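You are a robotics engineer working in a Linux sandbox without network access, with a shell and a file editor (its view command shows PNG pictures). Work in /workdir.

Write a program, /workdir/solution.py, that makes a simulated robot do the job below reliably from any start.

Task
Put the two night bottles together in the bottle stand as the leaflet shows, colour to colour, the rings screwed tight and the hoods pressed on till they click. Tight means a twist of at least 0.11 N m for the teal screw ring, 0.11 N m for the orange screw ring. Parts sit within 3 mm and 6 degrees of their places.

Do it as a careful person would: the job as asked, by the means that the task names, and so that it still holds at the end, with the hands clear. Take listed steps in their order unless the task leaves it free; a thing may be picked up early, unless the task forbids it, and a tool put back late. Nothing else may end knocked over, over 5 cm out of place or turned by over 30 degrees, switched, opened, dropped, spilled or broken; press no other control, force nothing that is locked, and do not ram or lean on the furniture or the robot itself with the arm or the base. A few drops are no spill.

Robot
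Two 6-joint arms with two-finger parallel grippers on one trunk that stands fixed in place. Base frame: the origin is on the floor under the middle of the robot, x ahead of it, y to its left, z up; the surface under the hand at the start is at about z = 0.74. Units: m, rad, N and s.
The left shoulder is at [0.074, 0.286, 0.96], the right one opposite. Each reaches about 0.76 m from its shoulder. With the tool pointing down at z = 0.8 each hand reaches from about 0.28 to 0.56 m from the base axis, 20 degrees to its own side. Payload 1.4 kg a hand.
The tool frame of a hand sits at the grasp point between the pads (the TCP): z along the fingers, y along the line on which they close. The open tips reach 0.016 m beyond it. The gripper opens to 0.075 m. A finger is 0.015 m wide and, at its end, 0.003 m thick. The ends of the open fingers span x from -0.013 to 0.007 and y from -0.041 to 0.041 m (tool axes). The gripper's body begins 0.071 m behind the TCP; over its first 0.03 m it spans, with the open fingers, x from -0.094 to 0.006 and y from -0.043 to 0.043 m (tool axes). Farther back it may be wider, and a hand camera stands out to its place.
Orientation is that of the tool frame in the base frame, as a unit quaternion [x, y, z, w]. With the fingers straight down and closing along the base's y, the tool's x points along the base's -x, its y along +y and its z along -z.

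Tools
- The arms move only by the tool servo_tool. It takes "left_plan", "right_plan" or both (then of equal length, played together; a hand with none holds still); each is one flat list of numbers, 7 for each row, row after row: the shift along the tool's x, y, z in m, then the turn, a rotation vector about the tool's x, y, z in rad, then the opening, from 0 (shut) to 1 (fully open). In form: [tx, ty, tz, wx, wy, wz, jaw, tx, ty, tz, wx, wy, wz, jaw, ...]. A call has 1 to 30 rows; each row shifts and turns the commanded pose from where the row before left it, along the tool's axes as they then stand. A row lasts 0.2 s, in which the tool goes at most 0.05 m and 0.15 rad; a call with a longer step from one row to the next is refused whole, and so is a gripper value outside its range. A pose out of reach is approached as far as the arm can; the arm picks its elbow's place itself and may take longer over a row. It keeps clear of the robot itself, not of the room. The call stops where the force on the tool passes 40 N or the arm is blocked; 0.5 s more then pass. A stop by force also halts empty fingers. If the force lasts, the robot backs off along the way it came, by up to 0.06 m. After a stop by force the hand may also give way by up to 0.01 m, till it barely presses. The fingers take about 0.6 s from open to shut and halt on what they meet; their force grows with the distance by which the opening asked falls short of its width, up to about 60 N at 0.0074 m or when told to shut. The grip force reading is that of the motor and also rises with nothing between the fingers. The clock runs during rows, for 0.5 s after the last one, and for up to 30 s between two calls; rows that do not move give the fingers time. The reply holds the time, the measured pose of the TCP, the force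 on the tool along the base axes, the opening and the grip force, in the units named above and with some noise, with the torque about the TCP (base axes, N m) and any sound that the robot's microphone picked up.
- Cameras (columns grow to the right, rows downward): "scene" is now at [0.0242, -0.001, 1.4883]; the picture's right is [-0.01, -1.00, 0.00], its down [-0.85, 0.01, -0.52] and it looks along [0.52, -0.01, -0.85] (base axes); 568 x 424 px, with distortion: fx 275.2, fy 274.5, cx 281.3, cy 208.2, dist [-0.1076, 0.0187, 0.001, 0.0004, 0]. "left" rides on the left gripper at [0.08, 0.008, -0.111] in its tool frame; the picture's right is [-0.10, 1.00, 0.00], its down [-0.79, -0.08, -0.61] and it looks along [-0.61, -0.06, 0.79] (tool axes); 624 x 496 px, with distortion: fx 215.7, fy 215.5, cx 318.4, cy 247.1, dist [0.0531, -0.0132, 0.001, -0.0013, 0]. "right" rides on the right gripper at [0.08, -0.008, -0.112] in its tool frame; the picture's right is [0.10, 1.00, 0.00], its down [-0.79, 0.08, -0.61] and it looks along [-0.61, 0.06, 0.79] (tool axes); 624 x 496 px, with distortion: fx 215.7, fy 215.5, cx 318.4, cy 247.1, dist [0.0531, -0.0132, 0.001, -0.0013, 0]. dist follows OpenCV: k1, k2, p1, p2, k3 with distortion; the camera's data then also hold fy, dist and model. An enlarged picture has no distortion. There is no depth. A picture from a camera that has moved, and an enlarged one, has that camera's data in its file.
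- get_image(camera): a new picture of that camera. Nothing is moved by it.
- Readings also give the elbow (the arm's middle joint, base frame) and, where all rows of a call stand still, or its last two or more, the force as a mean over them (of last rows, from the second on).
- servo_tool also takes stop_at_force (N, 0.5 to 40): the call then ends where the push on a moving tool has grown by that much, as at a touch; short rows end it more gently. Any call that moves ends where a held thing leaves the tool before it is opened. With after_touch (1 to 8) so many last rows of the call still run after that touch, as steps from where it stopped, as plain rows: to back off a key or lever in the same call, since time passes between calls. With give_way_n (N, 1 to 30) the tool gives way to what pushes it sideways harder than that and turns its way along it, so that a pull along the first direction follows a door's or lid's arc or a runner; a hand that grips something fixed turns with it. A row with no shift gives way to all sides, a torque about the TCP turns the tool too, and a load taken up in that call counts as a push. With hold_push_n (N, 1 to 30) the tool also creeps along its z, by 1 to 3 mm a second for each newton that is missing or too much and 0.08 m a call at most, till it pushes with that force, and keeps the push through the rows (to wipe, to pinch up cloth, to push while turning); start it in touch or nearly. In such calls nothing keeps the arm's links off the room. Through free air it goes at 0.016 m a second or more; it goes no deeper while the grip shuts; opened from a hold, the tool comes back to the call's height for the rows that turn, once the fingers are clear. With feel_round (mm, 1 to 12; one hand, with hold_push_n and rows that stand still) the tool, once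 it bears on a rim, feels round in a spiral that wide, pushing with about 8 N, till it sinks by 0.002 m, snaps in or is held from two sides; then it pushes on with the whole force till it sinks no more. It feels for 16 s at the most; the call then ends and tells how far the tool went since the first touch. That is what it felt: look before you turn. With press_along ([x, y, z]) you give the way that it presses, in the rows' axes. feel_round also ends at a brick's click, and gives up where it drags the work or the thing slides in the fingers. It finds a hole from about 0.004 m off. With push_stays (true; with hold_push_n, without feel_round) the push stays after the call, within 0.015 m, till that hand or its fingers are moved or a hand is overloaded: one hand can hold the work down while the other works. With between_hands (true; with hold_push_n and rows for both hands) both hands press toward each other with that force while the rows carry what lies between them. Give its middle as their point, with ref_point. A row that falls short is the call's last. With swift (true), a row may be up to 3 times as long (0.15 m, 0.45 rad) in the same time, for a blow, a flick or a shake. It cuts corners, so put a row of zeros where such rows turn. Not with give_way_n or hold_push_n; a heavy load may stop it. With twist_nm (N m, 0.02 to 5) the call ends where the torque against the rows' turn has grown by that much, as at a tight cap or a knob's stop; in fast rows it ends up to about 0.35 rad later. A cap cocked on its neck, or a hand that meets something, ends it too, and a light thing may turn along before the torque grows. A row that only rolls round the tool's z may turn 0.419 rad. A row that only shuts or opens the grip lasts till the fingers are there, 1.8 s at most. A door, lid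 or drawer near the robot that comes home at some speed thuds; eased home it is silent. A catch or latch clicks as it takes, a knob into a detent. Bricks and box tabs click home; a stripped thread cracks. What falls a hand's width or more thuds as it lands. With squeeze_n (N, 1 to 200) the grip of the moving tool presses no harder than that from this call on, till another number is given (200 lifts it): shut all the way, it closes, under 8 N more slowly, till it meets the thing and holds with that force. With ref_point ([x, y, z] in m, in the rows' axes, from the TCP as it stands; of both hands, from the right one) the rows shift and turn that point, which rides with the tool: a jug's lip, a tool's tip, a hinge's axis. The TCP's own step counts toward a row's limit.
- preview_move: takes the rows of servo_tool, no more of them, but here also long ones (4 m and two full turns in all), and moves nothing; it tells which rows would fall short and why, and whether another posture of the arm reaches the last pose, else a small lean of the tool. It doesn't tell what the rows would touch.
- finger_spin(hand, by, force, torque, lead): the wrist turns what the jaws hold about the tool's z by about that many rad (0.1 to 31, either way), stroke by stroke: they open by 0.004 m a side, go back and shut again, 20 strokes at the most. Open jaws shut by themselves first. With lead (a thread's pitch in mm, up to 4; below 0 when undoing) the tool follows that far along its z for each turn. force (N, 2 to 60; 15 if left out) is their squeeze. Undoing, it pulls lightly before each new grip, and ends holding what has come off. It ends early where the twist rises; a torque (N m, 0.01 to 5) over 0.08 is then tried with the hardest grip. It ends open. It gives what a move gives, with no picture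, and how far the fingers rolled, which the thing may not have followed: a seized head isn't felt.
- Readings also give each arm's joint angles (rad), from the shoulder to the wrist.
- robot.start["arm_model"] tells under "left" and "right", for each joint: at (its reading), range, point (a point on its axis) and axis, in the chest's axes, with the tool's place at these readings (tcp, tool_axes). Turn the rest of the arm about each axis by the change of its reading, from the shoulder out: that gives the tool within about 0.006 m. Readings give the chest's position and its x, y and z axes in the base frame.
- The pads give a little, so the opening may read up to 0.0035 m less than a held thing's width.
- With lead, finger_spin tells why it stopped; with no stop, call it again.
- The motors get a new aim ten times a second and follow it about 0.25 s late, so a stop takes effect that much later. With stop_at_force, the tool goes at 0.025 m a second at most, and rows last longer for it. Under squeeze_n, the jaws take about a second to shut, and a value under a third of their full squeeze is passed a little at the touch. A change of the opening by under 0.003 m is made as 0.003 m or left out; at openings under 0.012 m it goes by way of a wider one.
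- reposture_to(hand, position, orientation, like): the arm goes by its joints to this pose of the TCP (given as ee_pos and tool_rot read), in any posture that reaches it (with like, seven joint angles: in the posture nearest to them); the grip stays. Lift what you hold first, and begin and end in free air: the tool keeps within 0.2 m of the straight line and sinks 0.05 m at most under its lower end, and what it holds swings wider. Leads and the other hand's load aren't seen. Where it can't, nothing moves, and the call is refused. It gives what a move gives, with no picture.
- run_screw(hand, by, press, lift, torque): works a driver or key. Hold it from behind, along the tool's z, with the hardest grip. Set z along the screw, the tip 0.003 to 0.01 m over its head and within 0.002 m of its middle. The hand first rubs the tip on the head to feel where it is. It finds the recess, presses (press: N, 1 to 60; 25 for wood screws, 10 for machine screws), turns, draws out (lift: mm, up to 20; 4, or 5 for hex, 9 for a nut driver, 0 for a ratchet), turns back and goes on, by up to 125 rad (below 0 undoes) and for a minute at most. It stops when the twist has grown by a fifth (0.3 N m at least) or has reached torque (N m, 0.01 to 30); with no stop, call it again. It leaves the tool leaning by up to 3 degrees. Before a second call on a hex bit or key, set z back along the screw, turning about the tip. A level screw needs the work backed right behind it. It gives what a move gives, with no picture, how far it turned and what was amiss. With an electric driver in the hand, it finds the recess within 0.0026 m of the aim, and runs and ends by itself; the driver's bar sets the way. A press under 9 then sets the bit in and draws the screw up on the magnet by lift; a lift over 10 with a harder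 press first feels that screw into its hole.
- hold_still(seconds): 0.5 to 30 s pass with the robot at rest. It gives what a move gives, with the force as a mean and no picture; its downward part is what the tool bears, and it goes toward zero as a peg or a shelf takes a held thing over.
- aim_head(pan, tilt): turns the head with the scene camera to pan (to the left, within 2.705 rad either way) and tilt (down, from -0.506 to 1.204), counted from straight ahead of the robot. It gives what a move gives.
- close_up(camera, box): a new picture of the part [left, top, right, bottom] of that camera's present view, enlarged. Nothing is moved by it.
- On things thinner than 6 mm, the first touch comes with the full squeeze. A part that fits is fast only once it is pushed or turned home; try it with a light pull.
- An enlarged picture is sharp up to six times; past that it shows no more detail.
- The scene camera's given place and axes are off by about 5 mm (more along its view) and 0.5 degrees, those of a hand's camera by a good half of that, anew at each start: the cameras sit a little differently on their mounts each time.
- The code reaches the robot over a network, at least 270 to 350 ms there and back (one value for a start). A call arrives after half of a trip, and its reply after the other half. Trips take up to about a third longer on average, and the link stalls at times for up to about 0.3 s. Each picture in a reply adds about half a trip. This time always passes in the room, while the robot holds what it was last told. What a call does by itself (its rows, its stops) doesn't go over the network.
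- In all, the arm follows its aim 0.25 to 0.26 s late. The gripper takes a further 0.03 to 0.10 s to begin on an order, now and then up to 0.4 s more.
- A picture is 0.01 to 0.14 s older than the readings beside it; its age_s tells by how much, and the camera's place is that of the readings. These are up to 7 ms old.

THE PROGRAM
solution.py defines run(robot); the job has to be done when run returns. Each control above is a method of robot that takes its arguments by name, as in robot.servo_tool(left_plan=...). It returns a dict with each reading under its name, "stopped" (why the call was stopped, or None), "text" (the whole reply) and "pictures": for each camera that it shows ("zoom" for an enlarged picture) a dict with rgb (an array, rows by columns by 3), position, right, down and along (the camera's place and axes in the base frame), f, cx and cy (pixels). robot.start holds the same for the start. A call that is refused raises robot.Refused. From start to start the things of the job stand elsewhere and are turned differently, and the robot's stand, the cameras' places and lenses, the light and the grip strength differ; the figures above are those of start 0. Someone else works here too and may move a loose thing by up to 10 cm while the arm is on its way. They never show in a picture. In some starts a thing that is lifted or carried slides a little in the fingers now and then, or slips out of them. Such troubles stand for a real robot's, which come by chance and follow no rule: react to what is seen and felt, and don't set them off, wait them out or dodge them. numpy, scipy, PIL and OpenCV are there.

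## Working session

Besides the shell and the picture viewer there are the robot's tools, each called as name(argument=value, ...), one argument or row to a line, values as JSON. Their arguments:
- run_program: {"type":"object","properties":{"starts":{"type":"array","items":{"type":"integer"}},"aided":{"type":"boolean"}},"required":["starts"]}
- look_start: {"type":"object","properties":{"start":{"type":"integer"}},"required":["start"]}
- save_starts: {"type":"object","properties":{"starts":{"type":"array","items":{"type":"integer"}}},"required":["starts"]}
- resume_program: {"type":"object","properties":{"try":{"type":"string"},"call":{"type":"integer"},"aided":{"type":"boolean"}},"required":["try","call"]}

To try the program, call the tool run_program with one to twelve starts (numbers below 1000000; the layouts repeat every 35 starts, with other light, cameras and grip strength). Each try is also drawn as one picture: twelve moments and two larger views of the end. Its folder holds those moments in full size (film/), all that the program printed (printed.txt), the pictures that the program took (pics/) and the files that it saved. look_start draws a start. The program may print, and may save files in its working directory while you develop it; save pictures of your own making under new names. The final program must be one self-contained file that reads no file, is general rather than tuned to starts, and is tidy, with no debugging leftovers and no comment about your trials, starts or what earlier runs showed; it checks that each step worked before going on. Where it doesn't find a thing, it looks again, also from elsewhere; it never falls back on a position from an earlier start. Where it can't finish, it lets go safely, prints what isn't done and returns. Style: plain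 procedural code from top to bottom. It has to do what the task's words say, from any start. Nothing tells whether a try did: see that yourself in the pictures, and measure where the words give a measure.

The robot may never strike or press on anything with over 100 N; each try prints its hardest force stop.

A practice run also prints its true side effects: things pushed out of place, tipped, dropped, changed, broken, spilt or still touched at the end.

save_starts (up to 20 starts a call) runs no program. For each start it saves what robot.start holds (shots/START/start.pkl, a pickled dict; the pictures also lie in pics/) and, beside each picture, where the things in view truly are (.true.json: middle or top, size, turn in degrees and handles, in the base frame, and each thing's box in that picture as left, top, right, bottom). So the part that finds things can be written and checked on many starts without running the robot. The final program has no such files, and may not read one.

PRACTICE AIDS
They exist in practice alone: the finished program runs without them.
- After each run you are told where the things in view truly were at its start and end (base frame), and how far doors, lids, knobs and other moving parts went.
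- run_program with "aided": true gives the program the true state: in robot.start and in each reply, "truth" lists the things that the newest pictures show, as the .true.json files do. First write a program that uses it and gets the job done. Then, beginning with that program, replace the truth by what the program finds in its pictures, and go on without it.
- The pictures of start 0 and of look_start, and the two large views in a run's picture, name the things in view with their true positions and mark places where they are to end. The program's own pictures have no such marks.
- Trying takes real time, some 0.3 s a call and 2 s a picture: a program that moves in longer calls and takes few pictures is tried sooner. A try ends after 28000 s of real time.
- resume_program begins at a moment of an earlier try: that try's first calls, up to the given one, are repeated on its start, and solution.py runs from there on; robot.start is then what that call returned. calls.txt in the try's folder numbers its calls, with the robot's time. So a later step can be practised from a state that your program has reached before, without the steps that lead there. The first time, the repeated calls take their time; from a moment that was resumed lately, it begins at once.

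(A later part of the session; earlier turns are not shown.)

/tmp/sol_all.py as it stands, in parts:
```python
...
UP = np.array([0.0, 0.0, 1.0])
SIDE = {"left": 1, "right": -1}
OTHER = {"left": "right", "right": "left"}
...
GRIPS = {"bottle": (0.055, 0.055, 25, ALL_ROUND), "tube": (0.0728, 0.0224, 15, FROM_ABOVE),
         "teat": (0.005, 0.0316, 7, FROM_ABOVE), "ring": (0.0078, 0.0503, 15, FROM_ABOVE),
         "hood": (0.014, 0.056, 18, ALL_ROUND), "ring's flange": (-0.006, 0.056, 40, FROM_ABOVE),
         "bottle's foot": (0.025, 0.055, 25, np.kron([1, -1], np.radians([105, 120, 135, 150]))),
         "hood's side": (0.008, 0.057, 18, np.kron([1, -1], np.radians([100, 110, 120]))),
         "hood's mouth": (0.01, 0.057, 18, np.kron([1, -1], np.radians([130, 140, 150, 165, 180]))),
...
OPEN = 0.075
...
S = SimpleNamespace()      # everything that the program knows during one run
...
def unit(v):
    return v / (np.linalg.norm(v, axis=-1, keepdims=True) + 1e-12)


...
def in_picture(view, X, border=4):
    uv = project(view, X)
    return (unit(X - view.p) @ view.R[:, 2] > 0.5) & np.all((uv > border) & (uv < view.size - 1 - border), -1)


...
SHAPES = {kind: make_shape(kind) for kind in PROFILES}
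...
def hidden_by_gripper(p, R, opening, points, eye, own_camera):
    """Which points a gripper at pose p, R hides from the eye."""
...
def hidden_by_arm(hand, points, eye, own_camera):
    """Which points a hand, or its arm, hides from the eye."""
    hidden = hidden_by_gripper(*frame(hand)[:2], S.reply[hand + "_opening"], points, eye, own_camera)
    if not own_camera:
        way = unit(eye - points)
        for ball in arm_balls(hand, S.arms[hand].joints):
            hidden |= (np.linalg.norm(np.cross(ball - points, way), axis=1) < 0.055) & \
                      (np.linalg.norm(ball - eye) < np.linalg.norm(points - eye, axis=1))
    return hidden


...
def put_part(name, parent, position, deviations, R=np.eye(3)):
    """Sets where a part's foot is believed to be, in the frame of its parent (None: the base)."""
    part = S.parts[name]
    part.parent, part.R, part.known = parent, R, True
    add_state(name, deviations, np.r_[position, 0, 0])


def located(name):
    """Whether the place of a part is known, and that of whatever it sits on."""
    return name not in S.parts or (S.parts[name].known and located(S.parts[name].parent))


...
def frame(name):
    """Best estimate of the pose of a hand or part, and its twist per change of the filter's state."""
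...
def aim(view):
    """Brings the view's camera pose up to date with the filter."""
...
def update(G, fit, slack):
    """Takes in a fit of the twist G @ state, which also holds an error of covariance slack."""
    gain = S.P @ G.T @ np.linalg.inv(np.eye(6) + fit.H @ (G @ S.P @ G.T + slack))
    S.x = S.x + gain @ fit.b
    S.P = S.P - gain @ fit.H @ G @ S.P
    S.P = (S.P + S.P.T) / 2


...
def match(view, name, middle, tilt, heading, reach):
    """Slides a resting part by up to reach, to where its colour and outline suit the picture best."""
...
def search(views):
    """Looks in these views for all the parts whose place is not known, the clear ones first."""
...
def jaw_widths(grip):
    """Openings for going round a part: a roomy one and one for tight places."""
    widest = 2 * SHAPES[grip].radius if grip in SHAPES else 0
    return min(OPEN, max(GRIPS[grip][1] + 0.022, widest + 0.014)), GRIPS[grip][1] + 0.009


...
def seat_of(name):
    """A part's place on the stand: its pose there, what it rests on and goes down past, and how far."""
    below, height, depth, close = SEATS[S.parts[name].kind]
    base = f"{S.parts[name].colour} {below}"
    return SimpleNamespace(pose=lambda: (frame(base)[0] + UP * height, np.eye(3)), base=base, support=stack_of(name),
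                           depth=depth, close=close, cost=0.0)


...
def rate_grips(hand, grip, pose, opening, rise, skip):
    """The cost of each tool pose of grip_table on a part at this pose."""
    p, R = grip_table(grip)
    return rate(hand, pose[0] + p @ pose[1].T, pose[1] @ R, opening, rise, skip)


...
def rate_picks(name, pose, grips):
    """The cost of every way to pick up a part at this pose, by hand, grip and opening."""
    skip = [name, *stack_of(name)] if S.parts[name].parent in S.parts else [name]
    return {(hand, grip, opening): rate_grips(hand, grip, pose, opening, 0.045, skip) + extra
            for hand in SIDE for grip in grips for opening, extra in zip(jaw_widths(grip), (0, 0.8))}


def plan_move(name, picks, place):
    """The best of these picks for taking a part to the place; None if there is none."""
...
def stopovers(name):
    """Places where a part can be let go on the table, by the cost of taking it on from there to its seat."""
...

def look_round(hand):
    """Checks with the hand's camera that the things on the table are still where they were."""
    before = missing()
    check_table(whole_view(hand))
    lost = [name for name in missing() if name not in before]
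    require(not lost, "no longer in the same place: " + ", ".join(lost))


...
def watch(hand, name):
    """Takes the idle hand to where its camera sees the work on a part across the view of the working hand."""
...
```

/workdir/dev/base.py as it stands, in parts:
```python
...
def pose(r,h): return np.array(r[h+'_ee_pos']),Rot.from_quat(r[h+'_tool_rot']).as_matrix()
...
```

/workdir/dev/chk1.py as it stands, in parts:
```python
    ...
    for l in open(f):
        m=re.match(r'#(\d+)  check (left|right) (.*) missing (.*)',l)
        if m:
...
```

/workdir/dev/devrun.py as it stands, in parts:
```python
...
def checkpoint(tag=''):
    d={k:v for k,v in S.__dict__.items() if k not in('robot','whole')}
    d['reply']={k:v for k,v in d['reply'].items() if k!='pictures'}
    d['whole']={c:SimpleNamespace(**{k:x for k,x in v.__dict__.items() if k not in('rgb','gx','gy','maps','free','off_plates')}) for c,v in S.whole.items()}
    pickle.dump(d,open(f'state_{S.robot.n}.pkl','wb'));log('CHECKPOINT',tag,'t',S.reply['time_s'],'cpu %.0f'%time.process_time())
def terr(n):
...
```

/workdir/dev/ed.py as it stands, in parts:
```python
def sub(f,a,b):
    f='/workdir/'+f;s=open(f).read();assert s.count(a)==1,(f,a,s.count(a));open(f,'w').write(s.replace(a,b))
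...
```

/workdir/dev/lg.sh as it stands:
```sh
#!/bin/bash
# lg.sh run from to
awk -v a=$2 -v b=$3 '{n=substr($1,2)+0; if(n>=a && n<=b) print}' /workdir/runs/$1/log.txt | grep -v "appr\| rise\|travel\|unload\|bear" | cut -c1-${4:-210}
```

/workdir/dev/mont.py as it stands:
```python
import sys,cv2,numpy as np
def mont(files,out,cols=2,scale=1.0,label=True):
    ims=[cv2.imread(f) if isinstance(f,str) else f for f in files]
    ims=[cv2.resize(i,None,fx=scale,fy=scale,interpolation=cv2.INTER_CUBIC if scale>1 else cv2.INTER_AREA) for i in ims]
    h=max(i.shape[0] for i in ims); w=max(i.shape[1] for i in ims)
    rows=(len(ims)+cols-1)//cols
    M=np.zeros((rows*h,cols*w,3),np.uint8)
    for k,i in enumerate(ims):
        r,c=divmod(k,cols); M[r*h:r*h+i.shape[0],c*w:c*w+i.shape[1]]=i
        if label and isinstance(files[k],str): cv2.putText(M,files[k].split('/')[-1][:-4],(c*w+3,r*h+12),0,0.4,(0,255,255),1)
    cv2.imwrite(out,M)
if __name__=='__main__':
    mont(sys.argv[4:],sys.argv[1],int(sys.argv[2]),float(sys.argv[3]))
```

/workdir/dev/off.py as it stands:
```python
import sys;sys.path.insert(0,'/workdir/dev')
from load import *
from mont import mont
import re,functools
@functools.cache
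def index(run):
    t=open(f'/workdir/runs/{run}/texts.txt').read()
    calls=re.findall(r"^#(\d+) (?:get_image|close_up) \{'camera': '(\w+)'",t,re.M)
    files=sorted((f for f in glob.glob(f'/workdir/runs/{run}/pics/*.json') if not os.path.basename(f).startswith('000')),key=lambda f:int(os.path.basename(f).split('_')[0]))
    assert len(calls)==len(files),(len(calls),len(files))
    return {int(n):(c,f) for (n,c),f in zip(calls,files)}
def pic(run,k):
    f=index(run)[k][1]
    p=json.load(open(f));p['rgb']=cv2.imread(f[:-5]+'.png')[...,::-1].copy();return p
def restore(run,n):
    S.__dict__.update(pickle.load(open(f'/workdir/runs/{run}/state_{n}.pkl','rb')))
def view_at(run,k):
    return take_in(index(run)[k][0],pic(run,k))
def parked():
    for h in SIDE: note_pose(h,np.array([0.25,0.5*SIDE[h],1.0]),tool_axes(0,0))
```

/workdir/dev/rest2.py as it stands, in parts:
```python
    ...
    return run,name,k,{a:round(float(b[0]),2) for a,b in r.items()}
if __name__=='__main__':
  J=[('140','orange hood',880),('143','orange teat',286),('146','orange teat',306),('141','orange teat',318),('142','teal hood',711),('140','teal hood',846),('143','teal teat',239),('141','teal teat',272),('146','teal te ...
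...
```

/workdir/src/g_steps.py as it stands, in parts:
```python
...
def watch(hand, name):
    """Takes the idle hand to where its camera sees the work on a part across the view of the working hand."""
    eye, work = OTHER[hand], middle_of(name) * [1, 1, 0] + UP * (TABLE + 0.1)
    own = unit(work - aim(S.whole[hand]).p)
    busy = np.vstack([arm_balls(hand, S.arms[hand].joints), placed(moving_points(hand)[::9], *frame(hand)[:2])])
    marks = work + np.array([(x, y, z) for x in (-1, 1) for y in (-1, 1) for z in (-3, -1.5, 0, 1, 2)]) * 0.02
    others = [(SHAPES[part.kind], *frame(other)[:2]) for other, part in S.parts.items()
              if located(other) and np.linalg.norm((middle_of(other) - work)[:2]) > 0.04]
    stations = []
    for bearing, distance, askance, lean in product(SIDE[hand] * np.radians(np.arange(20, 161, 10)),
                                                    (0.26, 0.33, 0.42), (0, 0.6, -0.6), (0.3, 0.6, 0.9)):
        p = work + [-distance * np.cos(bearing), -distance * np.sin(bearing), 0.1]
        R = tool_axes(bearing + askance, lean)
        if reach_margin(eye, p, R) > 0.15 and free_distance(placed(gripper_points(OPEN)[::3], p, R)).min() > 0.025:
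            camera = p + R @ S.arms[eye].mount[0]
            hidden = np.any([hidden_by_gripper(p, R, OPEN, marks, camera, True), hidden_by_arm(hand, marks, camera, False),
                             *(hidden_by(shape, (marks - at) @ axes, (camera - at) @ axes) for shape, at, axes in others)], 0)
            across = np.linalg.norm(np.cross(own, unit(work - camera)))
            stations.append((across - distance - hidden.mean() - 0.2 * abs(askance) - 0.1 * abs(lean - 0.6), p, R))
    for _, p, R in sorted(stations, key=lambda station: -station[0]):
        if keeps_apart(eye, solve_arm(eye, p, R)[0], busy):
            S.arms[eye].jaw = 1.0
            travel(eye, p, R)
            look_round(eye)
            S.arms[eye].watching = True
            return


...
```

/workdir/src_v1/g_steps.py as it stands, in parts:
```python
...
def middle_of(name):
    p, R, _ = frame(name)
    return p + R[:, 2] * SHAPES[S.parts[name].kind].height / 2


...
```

View /tmp/m.png

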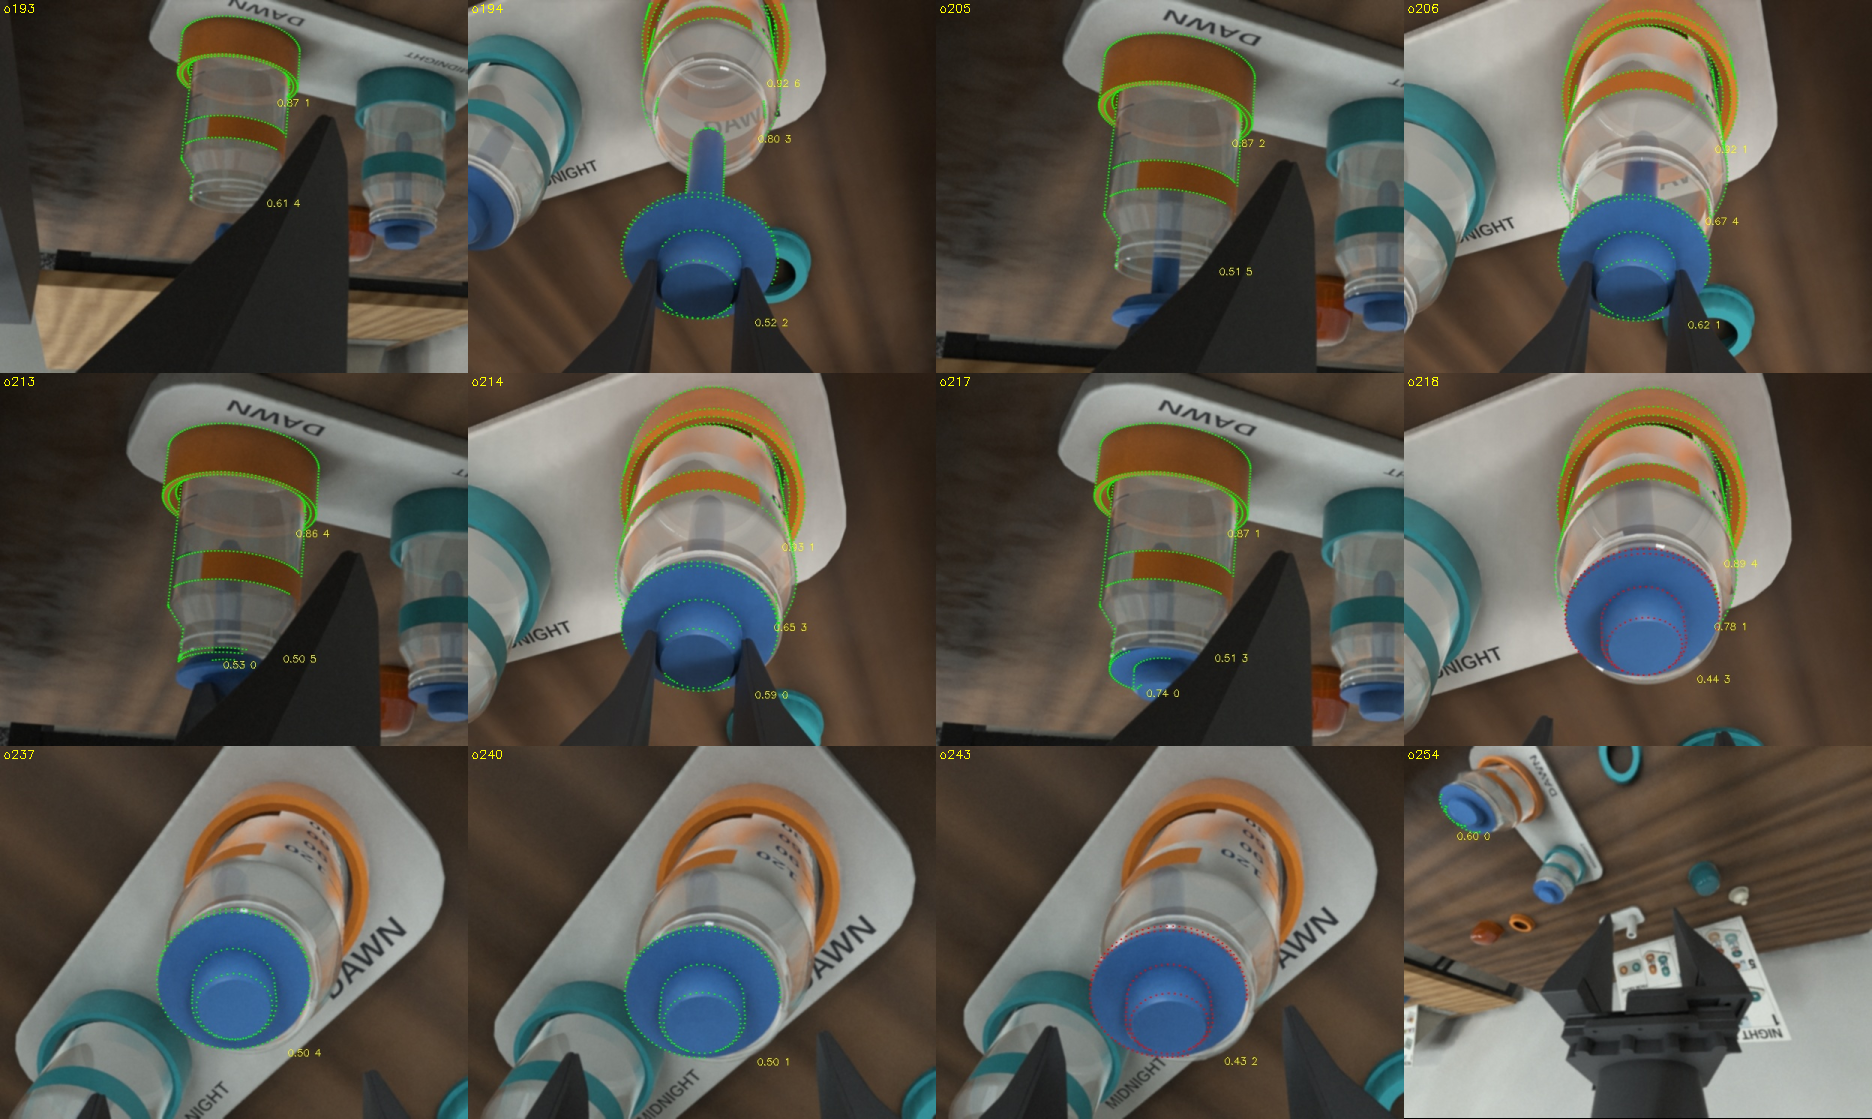

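```bash
cd /workdir; cat > dev/watchstat.py <<'E'
import glob,re,sys,collections
C=collections.Counter();bad=[]
for f in sorted(sum((glob.glob(f'/workdir/runs/{p}_start*/log.txt') for p in sys.argv[1:]),[])):
    cur=None
    for l in open(f):
        m=re.match(r'#(\d+) seat (\w+ \w+)',l)
        if m: cur=m.group(2);k=0;continue
        if cur and ('jaws' in l or 'PRINT' in l): cur=None
        if cur and ' look ' in l:
            k+=1;tag=cur[0]+cur.split()[1][:3];views=l.split(cur)[1].split(' x ')[0].split('|')
            kind=cur.split()[1]
            st='alone' if len(views)==1 else 'none' if tag+':' not in views[0] else 'bad' if re.search(tag+r':[\d.]+/\d+!',views[0]) else 'ok'
            if k<=3: C[kind,k,st]+=1
            if k==2 and st!='ok': bad.append((f.split('/')[-2],l.split()[0],cur,st))
for kind in ('bottle','tube','teat','ring','hood'):
    print(kind,[{s:C[kind,k,s] for s in('ok','bad','none','alone') if C[kind,k,s]} for k in(1,2,3)])
print(bad)
E
python dev/watchstat.py 044 045 046 049 050 051
```

```text
bottle [{'ok': 33}, {'ok': 32}, {'ok': 32}]
tube [{'ok': 30, 'none': 2}, {'ok': 30, 'none': 2}, {'ok': 31, 'none': 1}]
teat [{'ok': 21, 'none': 5}, {'ok': 22, 'none': 4}, {'ok': 24, 'none': 2}]
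ring [{'ok': 25, 'none': 1}, {'ok': 25, 'none': 1}, {'ok': 25, 'none': 1}]
hood [{'ok': 22}, {'ok': 22}, {'ok': 22}]
[('050_start141', '#456', 'orange teat', 'none'), ('050_start146', '#568', 'teal ring', 'none'), ('050_start148', '#371', 'orange teat', 'none'), ('051_start148', '#389', 'orange teat', 'none'), ('051_start150', '#206', 'orange tube', 'none'), ('051_start151', '#151', 'teal tube', 'none'), ('051_start151', '#313', 'teal teat', 'none')]
```

```bash
cd /workdir/runs; python ../dev/mont.py /tmp/m.png 4 0.7 050_start141/o455.jpg 050_start146/o567.jpg 050_start148/o370.jpg 051_start148/o388.jpg 051_start150/o205.jpg 051_start151/o150.jpg 051_start151/o312.jpg 051_start150/o192.jpg
```

```text
(no output)
```

View /tmp/m.png

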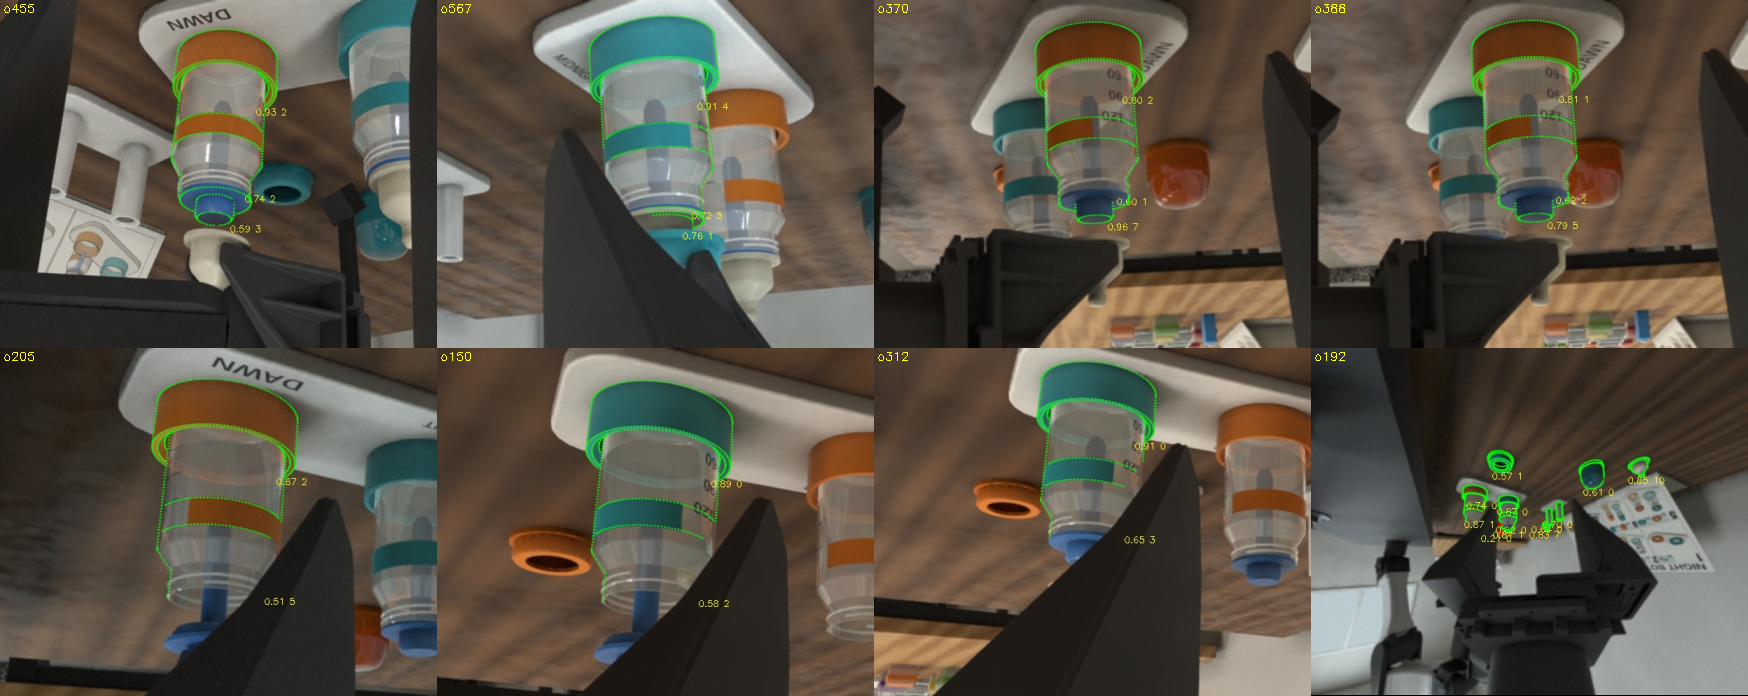

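```bash
cd /workdir/dev; cat > watch1.py <<'E'
from off import *
import load
G=load.__dict__
def cases(prefixes):
    for f in sorted(sum((glob.glob(f'/workdir/runs/{p}_start*/log.txt') for p in prefixes),[])):
        run=f.split('/')[-2];L=open(f).read().split('\n');cp=None
        for i,l in enumerate(L):
            if 'CHECKPOINT' in l: cp=int(l.split()[0][1:])
            m=re.match(r'#(\d+) seat (\w+ \w+)',l)
            if m:
                for l2 in L[i+1:i+6]:
                    if 'DROP' in l2 or 'PRINT' in l2: break
                    c=re.match(r'#(\d+)  check (left|right)',l2)
                    if c: yield run,cp,m.group(2),int(c.group(1)),c.group(2);break
def setup(run,cp,name,k,hand):
    restore(run,cp)
    for n,p in S.parts.items():
        if p.parent in SIDE and n!=name: p.known=False
    if not located(seat_of(name).base): return False
    parked();S.whole[hand]=view_at(run,k)
    S.reply[hand+'_opening']=GRIPS[S.parts[name].kind][1];S.reply[OTHER[hand]+'_opening']=0.075
    p,R,_=frame(hand);foot=seat_of(name).pose()[0].copy();foot[2]=p[2]-GRIPS[S.parts[name].kind][0]-0.008
    put_part(name,hand,(foot-p)@R,[.001]*5,R.T);S.parts[name].grip=S.parts[name].kind
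    return True
def evaluate(hand,name,p,R):
    eye=OTHER[hand];cam=p+R@S.arms[eye].mount[0];foot=seat_of(name).pose()[0];sh=SHAPES[S.parts[name].kind];out=[]
    rng=np.random.default_rng(0);pts=foot+sh.skin[sh.skin[:,2]>sh.height*(0.7 if S.parts[name].kind=='tube' else 0)][::23]
    for lift in (0.02,0):
        out.append(np.mean([hidden_by_gripper(p,R,OPEN,pts+UP*lift+rng.normal(0,.008,3),cam,True).mean() for _ in range(8)]))
    work=foot*[1,1,0]+UP*.84;own=unit(work-aim(S.whole[hand]).p)
    return *out,np.linalg.norm(np.cross(own,unit(work-cam))),np.linalg.norm(work-cam),float(in_picture(SimpleNamespace(**{**S.whole[hand].__dict__,'p':cam,'R':R@S.arms[eye].mount[1]}),np.array([foot*[1,1,0]+UP*.75,foot+UP*.06]),20).all())
if __name__=='__main__':
    got={};G['travel']=lambda h,p,R:got.update(p=p,R=R);G['look_round']=lambda h:None
    rows=[]
    for c in cases(sys.argv[1:]):
        try:
            if not setup(*c): continue
        except AssertionError: continue
        got.clear();watch(c[4],c[2])
        if not got: print(c,'no station');continue
        e=evaluate(c[4],c[2],got['p'],got['R']);rows.append(e)
        if e[0]>0.3 or not e[4]: print(c,np.round(e,2))
    rows=np.array(rows);print(len(rows),'mean',rows.mean(0).round(3),'hidden>0.3:',(rows[:,0]>0.3).mean().round(3),'across<0.6',(rows[:,2]<0.6).mean().round(3),'min across',rows[:,2].min())
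E
time python watch1.py 050 051
```

```text
('050_start141', 414, 'orange teat', 443, 'left') [0.45 0.16 0.87 0.41 1.  ]
('050_start146', 480, 'orange teat', 509, 'left') [0.44 0.14 0.78 0.41 1.  ]
('050_start146', 532, 'teal ring', 555, 'left') [0.88 0.73 0.99 0.47 1.  ]
('051_start143', 399, 'orange teat', 430, 'left') [0.49 0.18 0.89 0.41 1.  ]
('051_start150', 66, 'orange bottle', 93, 'right') [0.36 0.26 0.95 0.47 1.  ]
('051_start150', 172, 'orange tube', 190, 'right') [0.9  0.73 1.   0.47 1.  ]
('051_start151', 279, 'teal teat', 307, 'right') [0.97 0.93 0.98 0.47 1.  ]
('051_start153', 392, 'orange teat', 423, 'left') [0.45 0.14 0.83 0.41 1.  ]
123 mean [0.04  0.027 0.965 0.427 1.   ] hidden>0.3: 0.065 across<0.6 0.0 min across 0.6874255673036036
real	1m34.373s
user	1m32.265s
sys	0m0.967s
```

```bash
cd /workdir/dev; python - <<'E'
from ed import *
f='src/g_steps.py'
sub(f,'''for z in (-3, -1.5, 0, 1, 2)]) * 0.02''','''for z in (-3, -1, 0.5, 1.5, 2.5)]) * 0.02''')
sub(f,'''(0.26, 0.33, 0.42), (0, 0.6, -0.6), (0.3, 0.6, 0.9)):''','''(0.26, 0.33, 0.42), (0, 0.6, -0.6, 0.85, -0.85), (0.3, 0.6, 0.9)):''')
sub(f,'''across - distance - hidden.mean() - 0.2''','''across - distance - 2 * hidden.mean() - 0.2''')
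E
time python watch1.py 050 051
```

```text
123 mean [0.    0.    0.964 0.426 1.   ] hidden>0.3: 0.0 across<0.6 0.0 min across 0.6874255673036036
real	2m33.021s
user	2m30.723s
sys	0m0.830s
```

```bash
cd /workdir/dev; python - <<'E'
from ed import *
f='src/g_steps.py'
sub(f,'''(0.26, 0.33, 0.42), (0, 0.6, -0.6, 0.85, -0.85), (0.3, 0.6, 0.9)):''','''(0.26, 0.33, 0.42), (0, 0.6, -0.6), (0.3, 0.6, 0.9)):''')
E
time python watch1.py 050 051; for s in 140 151; do echo == $s; done; ./lg.sh 051_start140 240 440 200 | grep -E "DROP|found|PRINT|pick|put_down|look " | cut -c1-200; ./lg.sh 051_start151 640 790 200 | grep -E "DROP|found|PRINT|pick|put_down|look " | cut -c1-200
```

```text
('050_start146', 532, 'teal ring', 555, 'left') [0.89 0.72 1.   0.47 1.  ]
('051_start150', 66, 'orange bottle', 93, 'right') [0.36 0.26 0.94 0.47 1.  ]
('051_start150', 172, 'orange tube', 190, 'right') [0.9  0.73 1.   0.47 1.  ]
('051_start151', 279, 'teal teat', 307, 'right') [0.98 0.93 0.95 0.47 1.  ]
123 mean [0.026 0.022 0.961 0.428 1.   ] hidden>0.3: 0.033 across<0.6 0.0 min across 0.6874255673036036
== 140
== 151
#244  look 0.6291142710484476 teal teat ttea:0.63/0 x  [0.0, -0.2] true [541, 184, 759] t0 est-true [-0.7, 5.0, 0.2]
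#247  look 0.6263729869792677 teal teat ttea:0.63/0 x  [-0.0, -0.3] true [541, 184, 759] t0 est-true [-0.8, 4.9, 0.2]
#251  look 0.6045020656561318 teal teat ttea:0.60/0 x  [-0.1, -0.3] true [541, 184, 759] t0 est-true [-0.8, 4.9, 0.2]
#256 DROP teal teat [456.1, 115.2, 919.2]
#258 PRINT practice drop of the teal teat
#273  look 0.0 teal teat tsoc:0.88/2 tbot:0.59/3 ttub:0.98/6 ttea:0.41/13 | tsoc:0.79/25 tbot:0.34/7! ttub:0.42/13! ttea:0.19/5! x [-1.1, -0.5, 101.1] [0.0, -0.1] true [451, 126, 765] t20 est-true [-6
#273 PRINT the teal teat is not where it should be
#281   found teal teat [431.0, 121.8, 759.0] tilt 179 true [451, 126, 765] t20 est-true [-20.0, -4.2, -6.0]
#282 pick orange teat right teat lean 10 az 10 cost 0.5 open 56.0
#291  look 0.6562075674583945 orange teat otea:0.66/0 x  [-0.0, 0.4] true [480, -208, 759] t0 est-true [-1.6, 7.5, 0.2]
#295  look 0.6520243162337107 orange teat otea:0.65/0 x  [0.0, 0.4] true [480, -208, 759] t0 est-true [-1.6, 7.4, 0.1]
#299  look 0.5990285622610739 orange teat otea:0.60/0 x  [-0.0, 0.4] true [480, -208, 759] t0 est-true [-1.6, 7.5, 0.1]
#310 DROP orange teat [434.1, -101.0, 909.8]
#312 PRINT practice drop of the orange teat
#327  look 0.371329224826976 orange teat osoc:0.92/4 obot:0.61/2 otub:0.96/6 otea:0.37/0 | osoc:0.91/9 obot:0.52/4 otea:0.33/0 x [1.0, 0.4, 92.1] [0.9, -0.2] true [473, -82, 753] t116 est-true [-110.7
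#327 PRINT the orange teat is not on its tube
#335   found orange teat [472.4, -75.1, 752.6] tilt 113 true [473, -82, 753] t116 est-true [-0.6, 6.9, -0.4]
#336 PRINT the teal teat can't be reached
#342 pick orange teat right teat's rim lean -105 az 40 cost 11.8 open 64.0
#350  look 0.6385327835899097 orange teat otea:0.64/0 x  [0.7, -1.8] true [473, -82, 753] t116 est-true [-0.7, 7.8, -1.0]
#354  look 0.6393326102184032 orange teat otea:0.64/0 x  [0.8, -1.9] true [473, -82, 753] t116 est-true [-0.6, 7.8, -1.0]
#357  look 0.6342960790962461 orange teat otea:0.63/0 x  [0.9, -1.9] true [473, -82, 753] t116 est-true [-0.6, 7.8, -1.1]
#362 put_down orange teat
#365  look 0.3457437232284458 orange teat otea:0.35/0 x [-2.8, -0.0, 9.4] [-0.0, 3.2] true [360, -225, 870] t110 est-true [0.8, 9.3, -7.3]
#384   found orange teat [359.9, -223.0, 752.4] tilt 114 true [360, -231, 752] t115 est-true [-0.1, 8.0, 0.4]
#385 pick teal teat right teat's rim lean -115 az 90 cost 11.6 open 64.0
#394  look 0.6807306733804231 teal teat ttea:0.68/0 x  [1.4, 2.2] true [360, -231, 752] t115 est-true [-0.4, 7.9, 0.3]
#397  look 0.5680716175047948 teal teat ttea:0.57/0 x  [1.5, 2.2] true [360, -231, 752] t115 est-true [-0.3, 7.9, 0.0]
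#401  look 0.5684535040840651 teal teat ttea:0.57/0 x  [1.4, 2.2] true [360, -231, 752] t115 est-true [-0.3, 7.9, -0.1]
#406 put_down teal teat
#409  look 0.31726096504774487 teal teat ttea:0.32/1 x [2.2, 0.4, 8.6] [-0.8, -0.4] true [361, -228, 870] t113 est-true [-0.1, 7.3, -2.6]
#430   found teal teat [360.0, -220.2, 752.2] tilt 115 true [360, -228, 752] t117 est-true [-0.0, 7.8, 0.2]
#431 PRINT the orange teat can't be reached
#437 pick teal teat right teat's rim lean -115 az 90 cost 11.5 open 64.0
#645 DROP teal hood [447.9, 218.1, 946.2]
#647 PRINT practice drop of the teal hood
#656   found teal hood [186.4, 190.4, 767.0] tilt 0 true [183, 192, 768] t109 est-true [3.4, -1.6, -1.0]
#656 pick orange hood right hood lean 36 az 0 cost 1.7 open 75.0
#664  look 0.6253076628733923 orange hood ohoo:0.63/0 x  [0.1, 0.2] true [586, -323, 767] t0 est-true [-3.3, 10.4, -0.7]
#667  look 0.6178571428571429 orange hood ohoo:0.62/0 x  [0.0, 0.2] true [586, -323, 767] t0 est-true [-3.3, 10.0, -0.7]
#671  look 0.5990790315504653 orange hood ohoo:0.60/0 x  [0.0, 0.2] true [586, -323, 767] t0 est-true [-3.3, 10.2, -0.7]
#686 DROP orange hood [546.5, -20.8, 941.4]
#688 PRINT practice drop of the orange hood
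#697   found orange hood [503.8, -121.6, 766.5] tilt 109 true [505, -130, 768] t109 est-true [-1.2, 8.4, -1.5]
#698 pick teal hood left hood lean -30 az 0 cost 15.9 open 75.0
#706  look 0.0 teal hood thoo:0.35/0 x  [-9.6, 0.2] true [183, 192, 768] t109 est-true [-2.6, -0.8, -1.7]
#706 PRINT the teal hood is not where it should be
#713   found teal hood [186.2, 190.1, 767.0] tilt 0 true [183, 192, 768] t109 est-true [3.2, -1.9, -1.0]
#714 pick orange hood right hood lean -60 az 70 cost 4.3 open 75.0
#721  look 0.6489356852961108 orange hood ohoo:0.65/0 x  [0.6, 0.7] true [505, -130, 768] t109 est-true [-1.6, 10.1, -2.7]
#724  look 0.7364277645773595 orange hood ohoo:0.74/0 x  [-0.6, 0.7] true [505, -130, 768] t109 est-true [-2.0, 6.2, -2.4]
#728  look 0.8421052631578947 orange hood ohoo:0.84/0 x  [-0.8, 0.6] true [505, -130, 768] t109 est-true [-2.1, 6.2, -2.4]
#739  look 0.7971515137495517 orange hood osoc:0.91/1 obot:0.69/2 otea:0.52/2 orin:0.80/1 ohoo:0.78/0 | osoc:0.93/8 obot:0.80/3 orin:0.59/0 ohoo:0.80/1 x [-18.8, -0.1, 21.4] [0.1, -0.6] true [449, 117
#745  look 0.7737556561085973 orange hood osoc:0.92/2 obot:0.71/2 orin:0.91/1 ohoo:0.69/0 | osoc:0.90/2 obot:0.78/3 orin:0.77/5 ohoo:0.77/0 x [-18.9, -0.1, 21.5] [0.1, -0.7] true [446, 123, 903] t1 es
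#762  look 0.6916816183842626 orange hood osoc:0.94/2 obot:0.73/2 orin:0.86/0 ohoo:0.69/0 | osoc:0.94/1 obot:0.71/3 orin:0.70/0 ohoo:0.62/1 x [-18.9, -0.1, 21.4] [0.1, -0.8] true [446, 123, 876] t1 es
#770 PRINT the teal hood can't be reached
#779 PRINT the teal hood can't be reached
#785 PRINT the teal hood can't be reached
real	1m31.976s
user	1m30.383s
sys	0m0.851s
```

```bash
cd /workdir/dev; python - <<'E'
from ed import *
f='src/g_steps.py'
sub(f,'''(0.26, 0.33, 0.42), (0, 0.6, -0.6), (0.3, 0.6, 0.9)):''','''(0.26, 0.33, 0.42), (0, 0.6, -0.6, 0.85, -0.85), (0.3, 0.6, 0.9)):''')
E
grep CHECKP ../runs/051_start140/log.txt | cut -c1-60 | sed -n 5,14p; cat > p140.py <<'E'
from off import *
R='051_start140'
cps=sorted(int(f.split('_')[-1][:-4]) for f in glob.glob(f'/workdir/runs/{R}/state_*.pkl'))
c=[x for x in cps if x>=431][0];restore(R,c)
for n in ('teal teat','orange teat'):
    if not S.parts[n].known: continue
    p,A,_=frame(n);print(n,middle_of(n),A[:,2])
    for nm in ('teal teat','orange teat'):
        picks=rate_picks(nm,(p,A),['teat']) if nm==n else rate_picks(n,(p,A),['teat'])
        pl=plan_move(n,picks,seat_of(nm))
        print('  to',nm,pl and (round(pl.cost,1),pl.hand,np.degrees(GRIPS['teat'][3][pl.index[0]]),pl.index[1]), 'least pick',min(c.min() for c in picks.values()))
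    print('  seat costs',{h:np.round(rate_grips(h,'teat',seat_of(n).pose(),jaw_widths('teat')[1],0.026,[n,*seat_of(n).support]).min(1),1).tolist() for h in SIDE})
n='teal teat'
for s in stopovers(n)[:8]:
    p,A=s.pose();print(np.round(p,3),np.round(A[:,2],2),round(s.cost,1))
E
python p140.py; cd ../runs/051_start140; python ../../dev/mont.py /tmp/m.png 3 0.8 o272.jpg o273.jpg o281.jpg o365.jpg o384.jpg o394.jpg
```

```text
#234 CHECKPOINT next teal teat t 483.6 cpu 41
#262 CHECKPOINT next teal teat t 559.1 cpu 45
#275 CHECKPOINT next teal teat t 603.6 cpu 65
#316 CHECKPOINT next teal teat t 704.3 cpu 80
#329 CHECKPOINT next teal teat t 749.4 cpu 100
#338 CHECKPOINT next teal teat t 773.7 cpu 108
#379 CHECKPOINT next teal teat t 871.6 cpu 124
#425 CHECKPOINT next teal teat t 985.2 cpu 146
#433 CHECKPOINT next teal teat t 1002.6 cpu 153
#476 CHECKPOINT next teal teat t 1102.4 cpu 170
teal teat [ 0.3598 -0.2207  0.7515] [-0.0329 -0.8965 -0.4418]
  to teal teat (np.float64(12.1), 'right', np.float64(90.0), np.int64(27)) least pick 1.4349250403205223
  to orange teat None least pick 1.4349250403205223
  seat costs {'left': [1.2, 0.7, 0.3, 0.2, 0.3, 0.5, 0.7, 0.9, 1.1, 1.2, 1.5, 1.9, 2.5, inf], 'right': [1.5, 1.2, 8.5, inf, 0.7, 0.6, 0.7, 0.9, 1.1, 1.2, 1.5, 1.9, 2.5, 10.7]}
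orange teat [0.4223 0.1011 0.7551] [ 0.9067 -0.0613 -0.4174]
  to teal teat None least pick inf
  to orange teat None least pick inf
  seat costs {'left': [1.4, 0.8, 0.4, 0.4, 0.4, 0.5, 0.7, 0.9, 1.1, 1.2, 1.5, 1.9, 2.6, inf], 'right': [1.3, 0.7, 0.4, 0.3, 0.3, 0.5, 0.7, 0.9, 1.1, 1.2, 1.5, 1.9, 2.4, inf]}
[0.42 0.36 0.74] [0. 0. 1.] 0.9
[0.52 0.28 0.74] [0. 0. 1.] 1.0
[ 0.4  -0.34  0.74] [0. 0. 1.] 1.5
[ 0.36 -0.22  0.74] [0. 0. 1.] 1.5
[ 0.48 -0.18  0.74] [0. 0. 1.] 1.5
[0.409 0.36  0.752] [0.57 0.   0.82] 2.0
[0.411 0.355 0.752] [0.5  0.29 0.82] 2.0
[0.415 0.351 0.752] [0.29 0.5  0.82] 2.0
```

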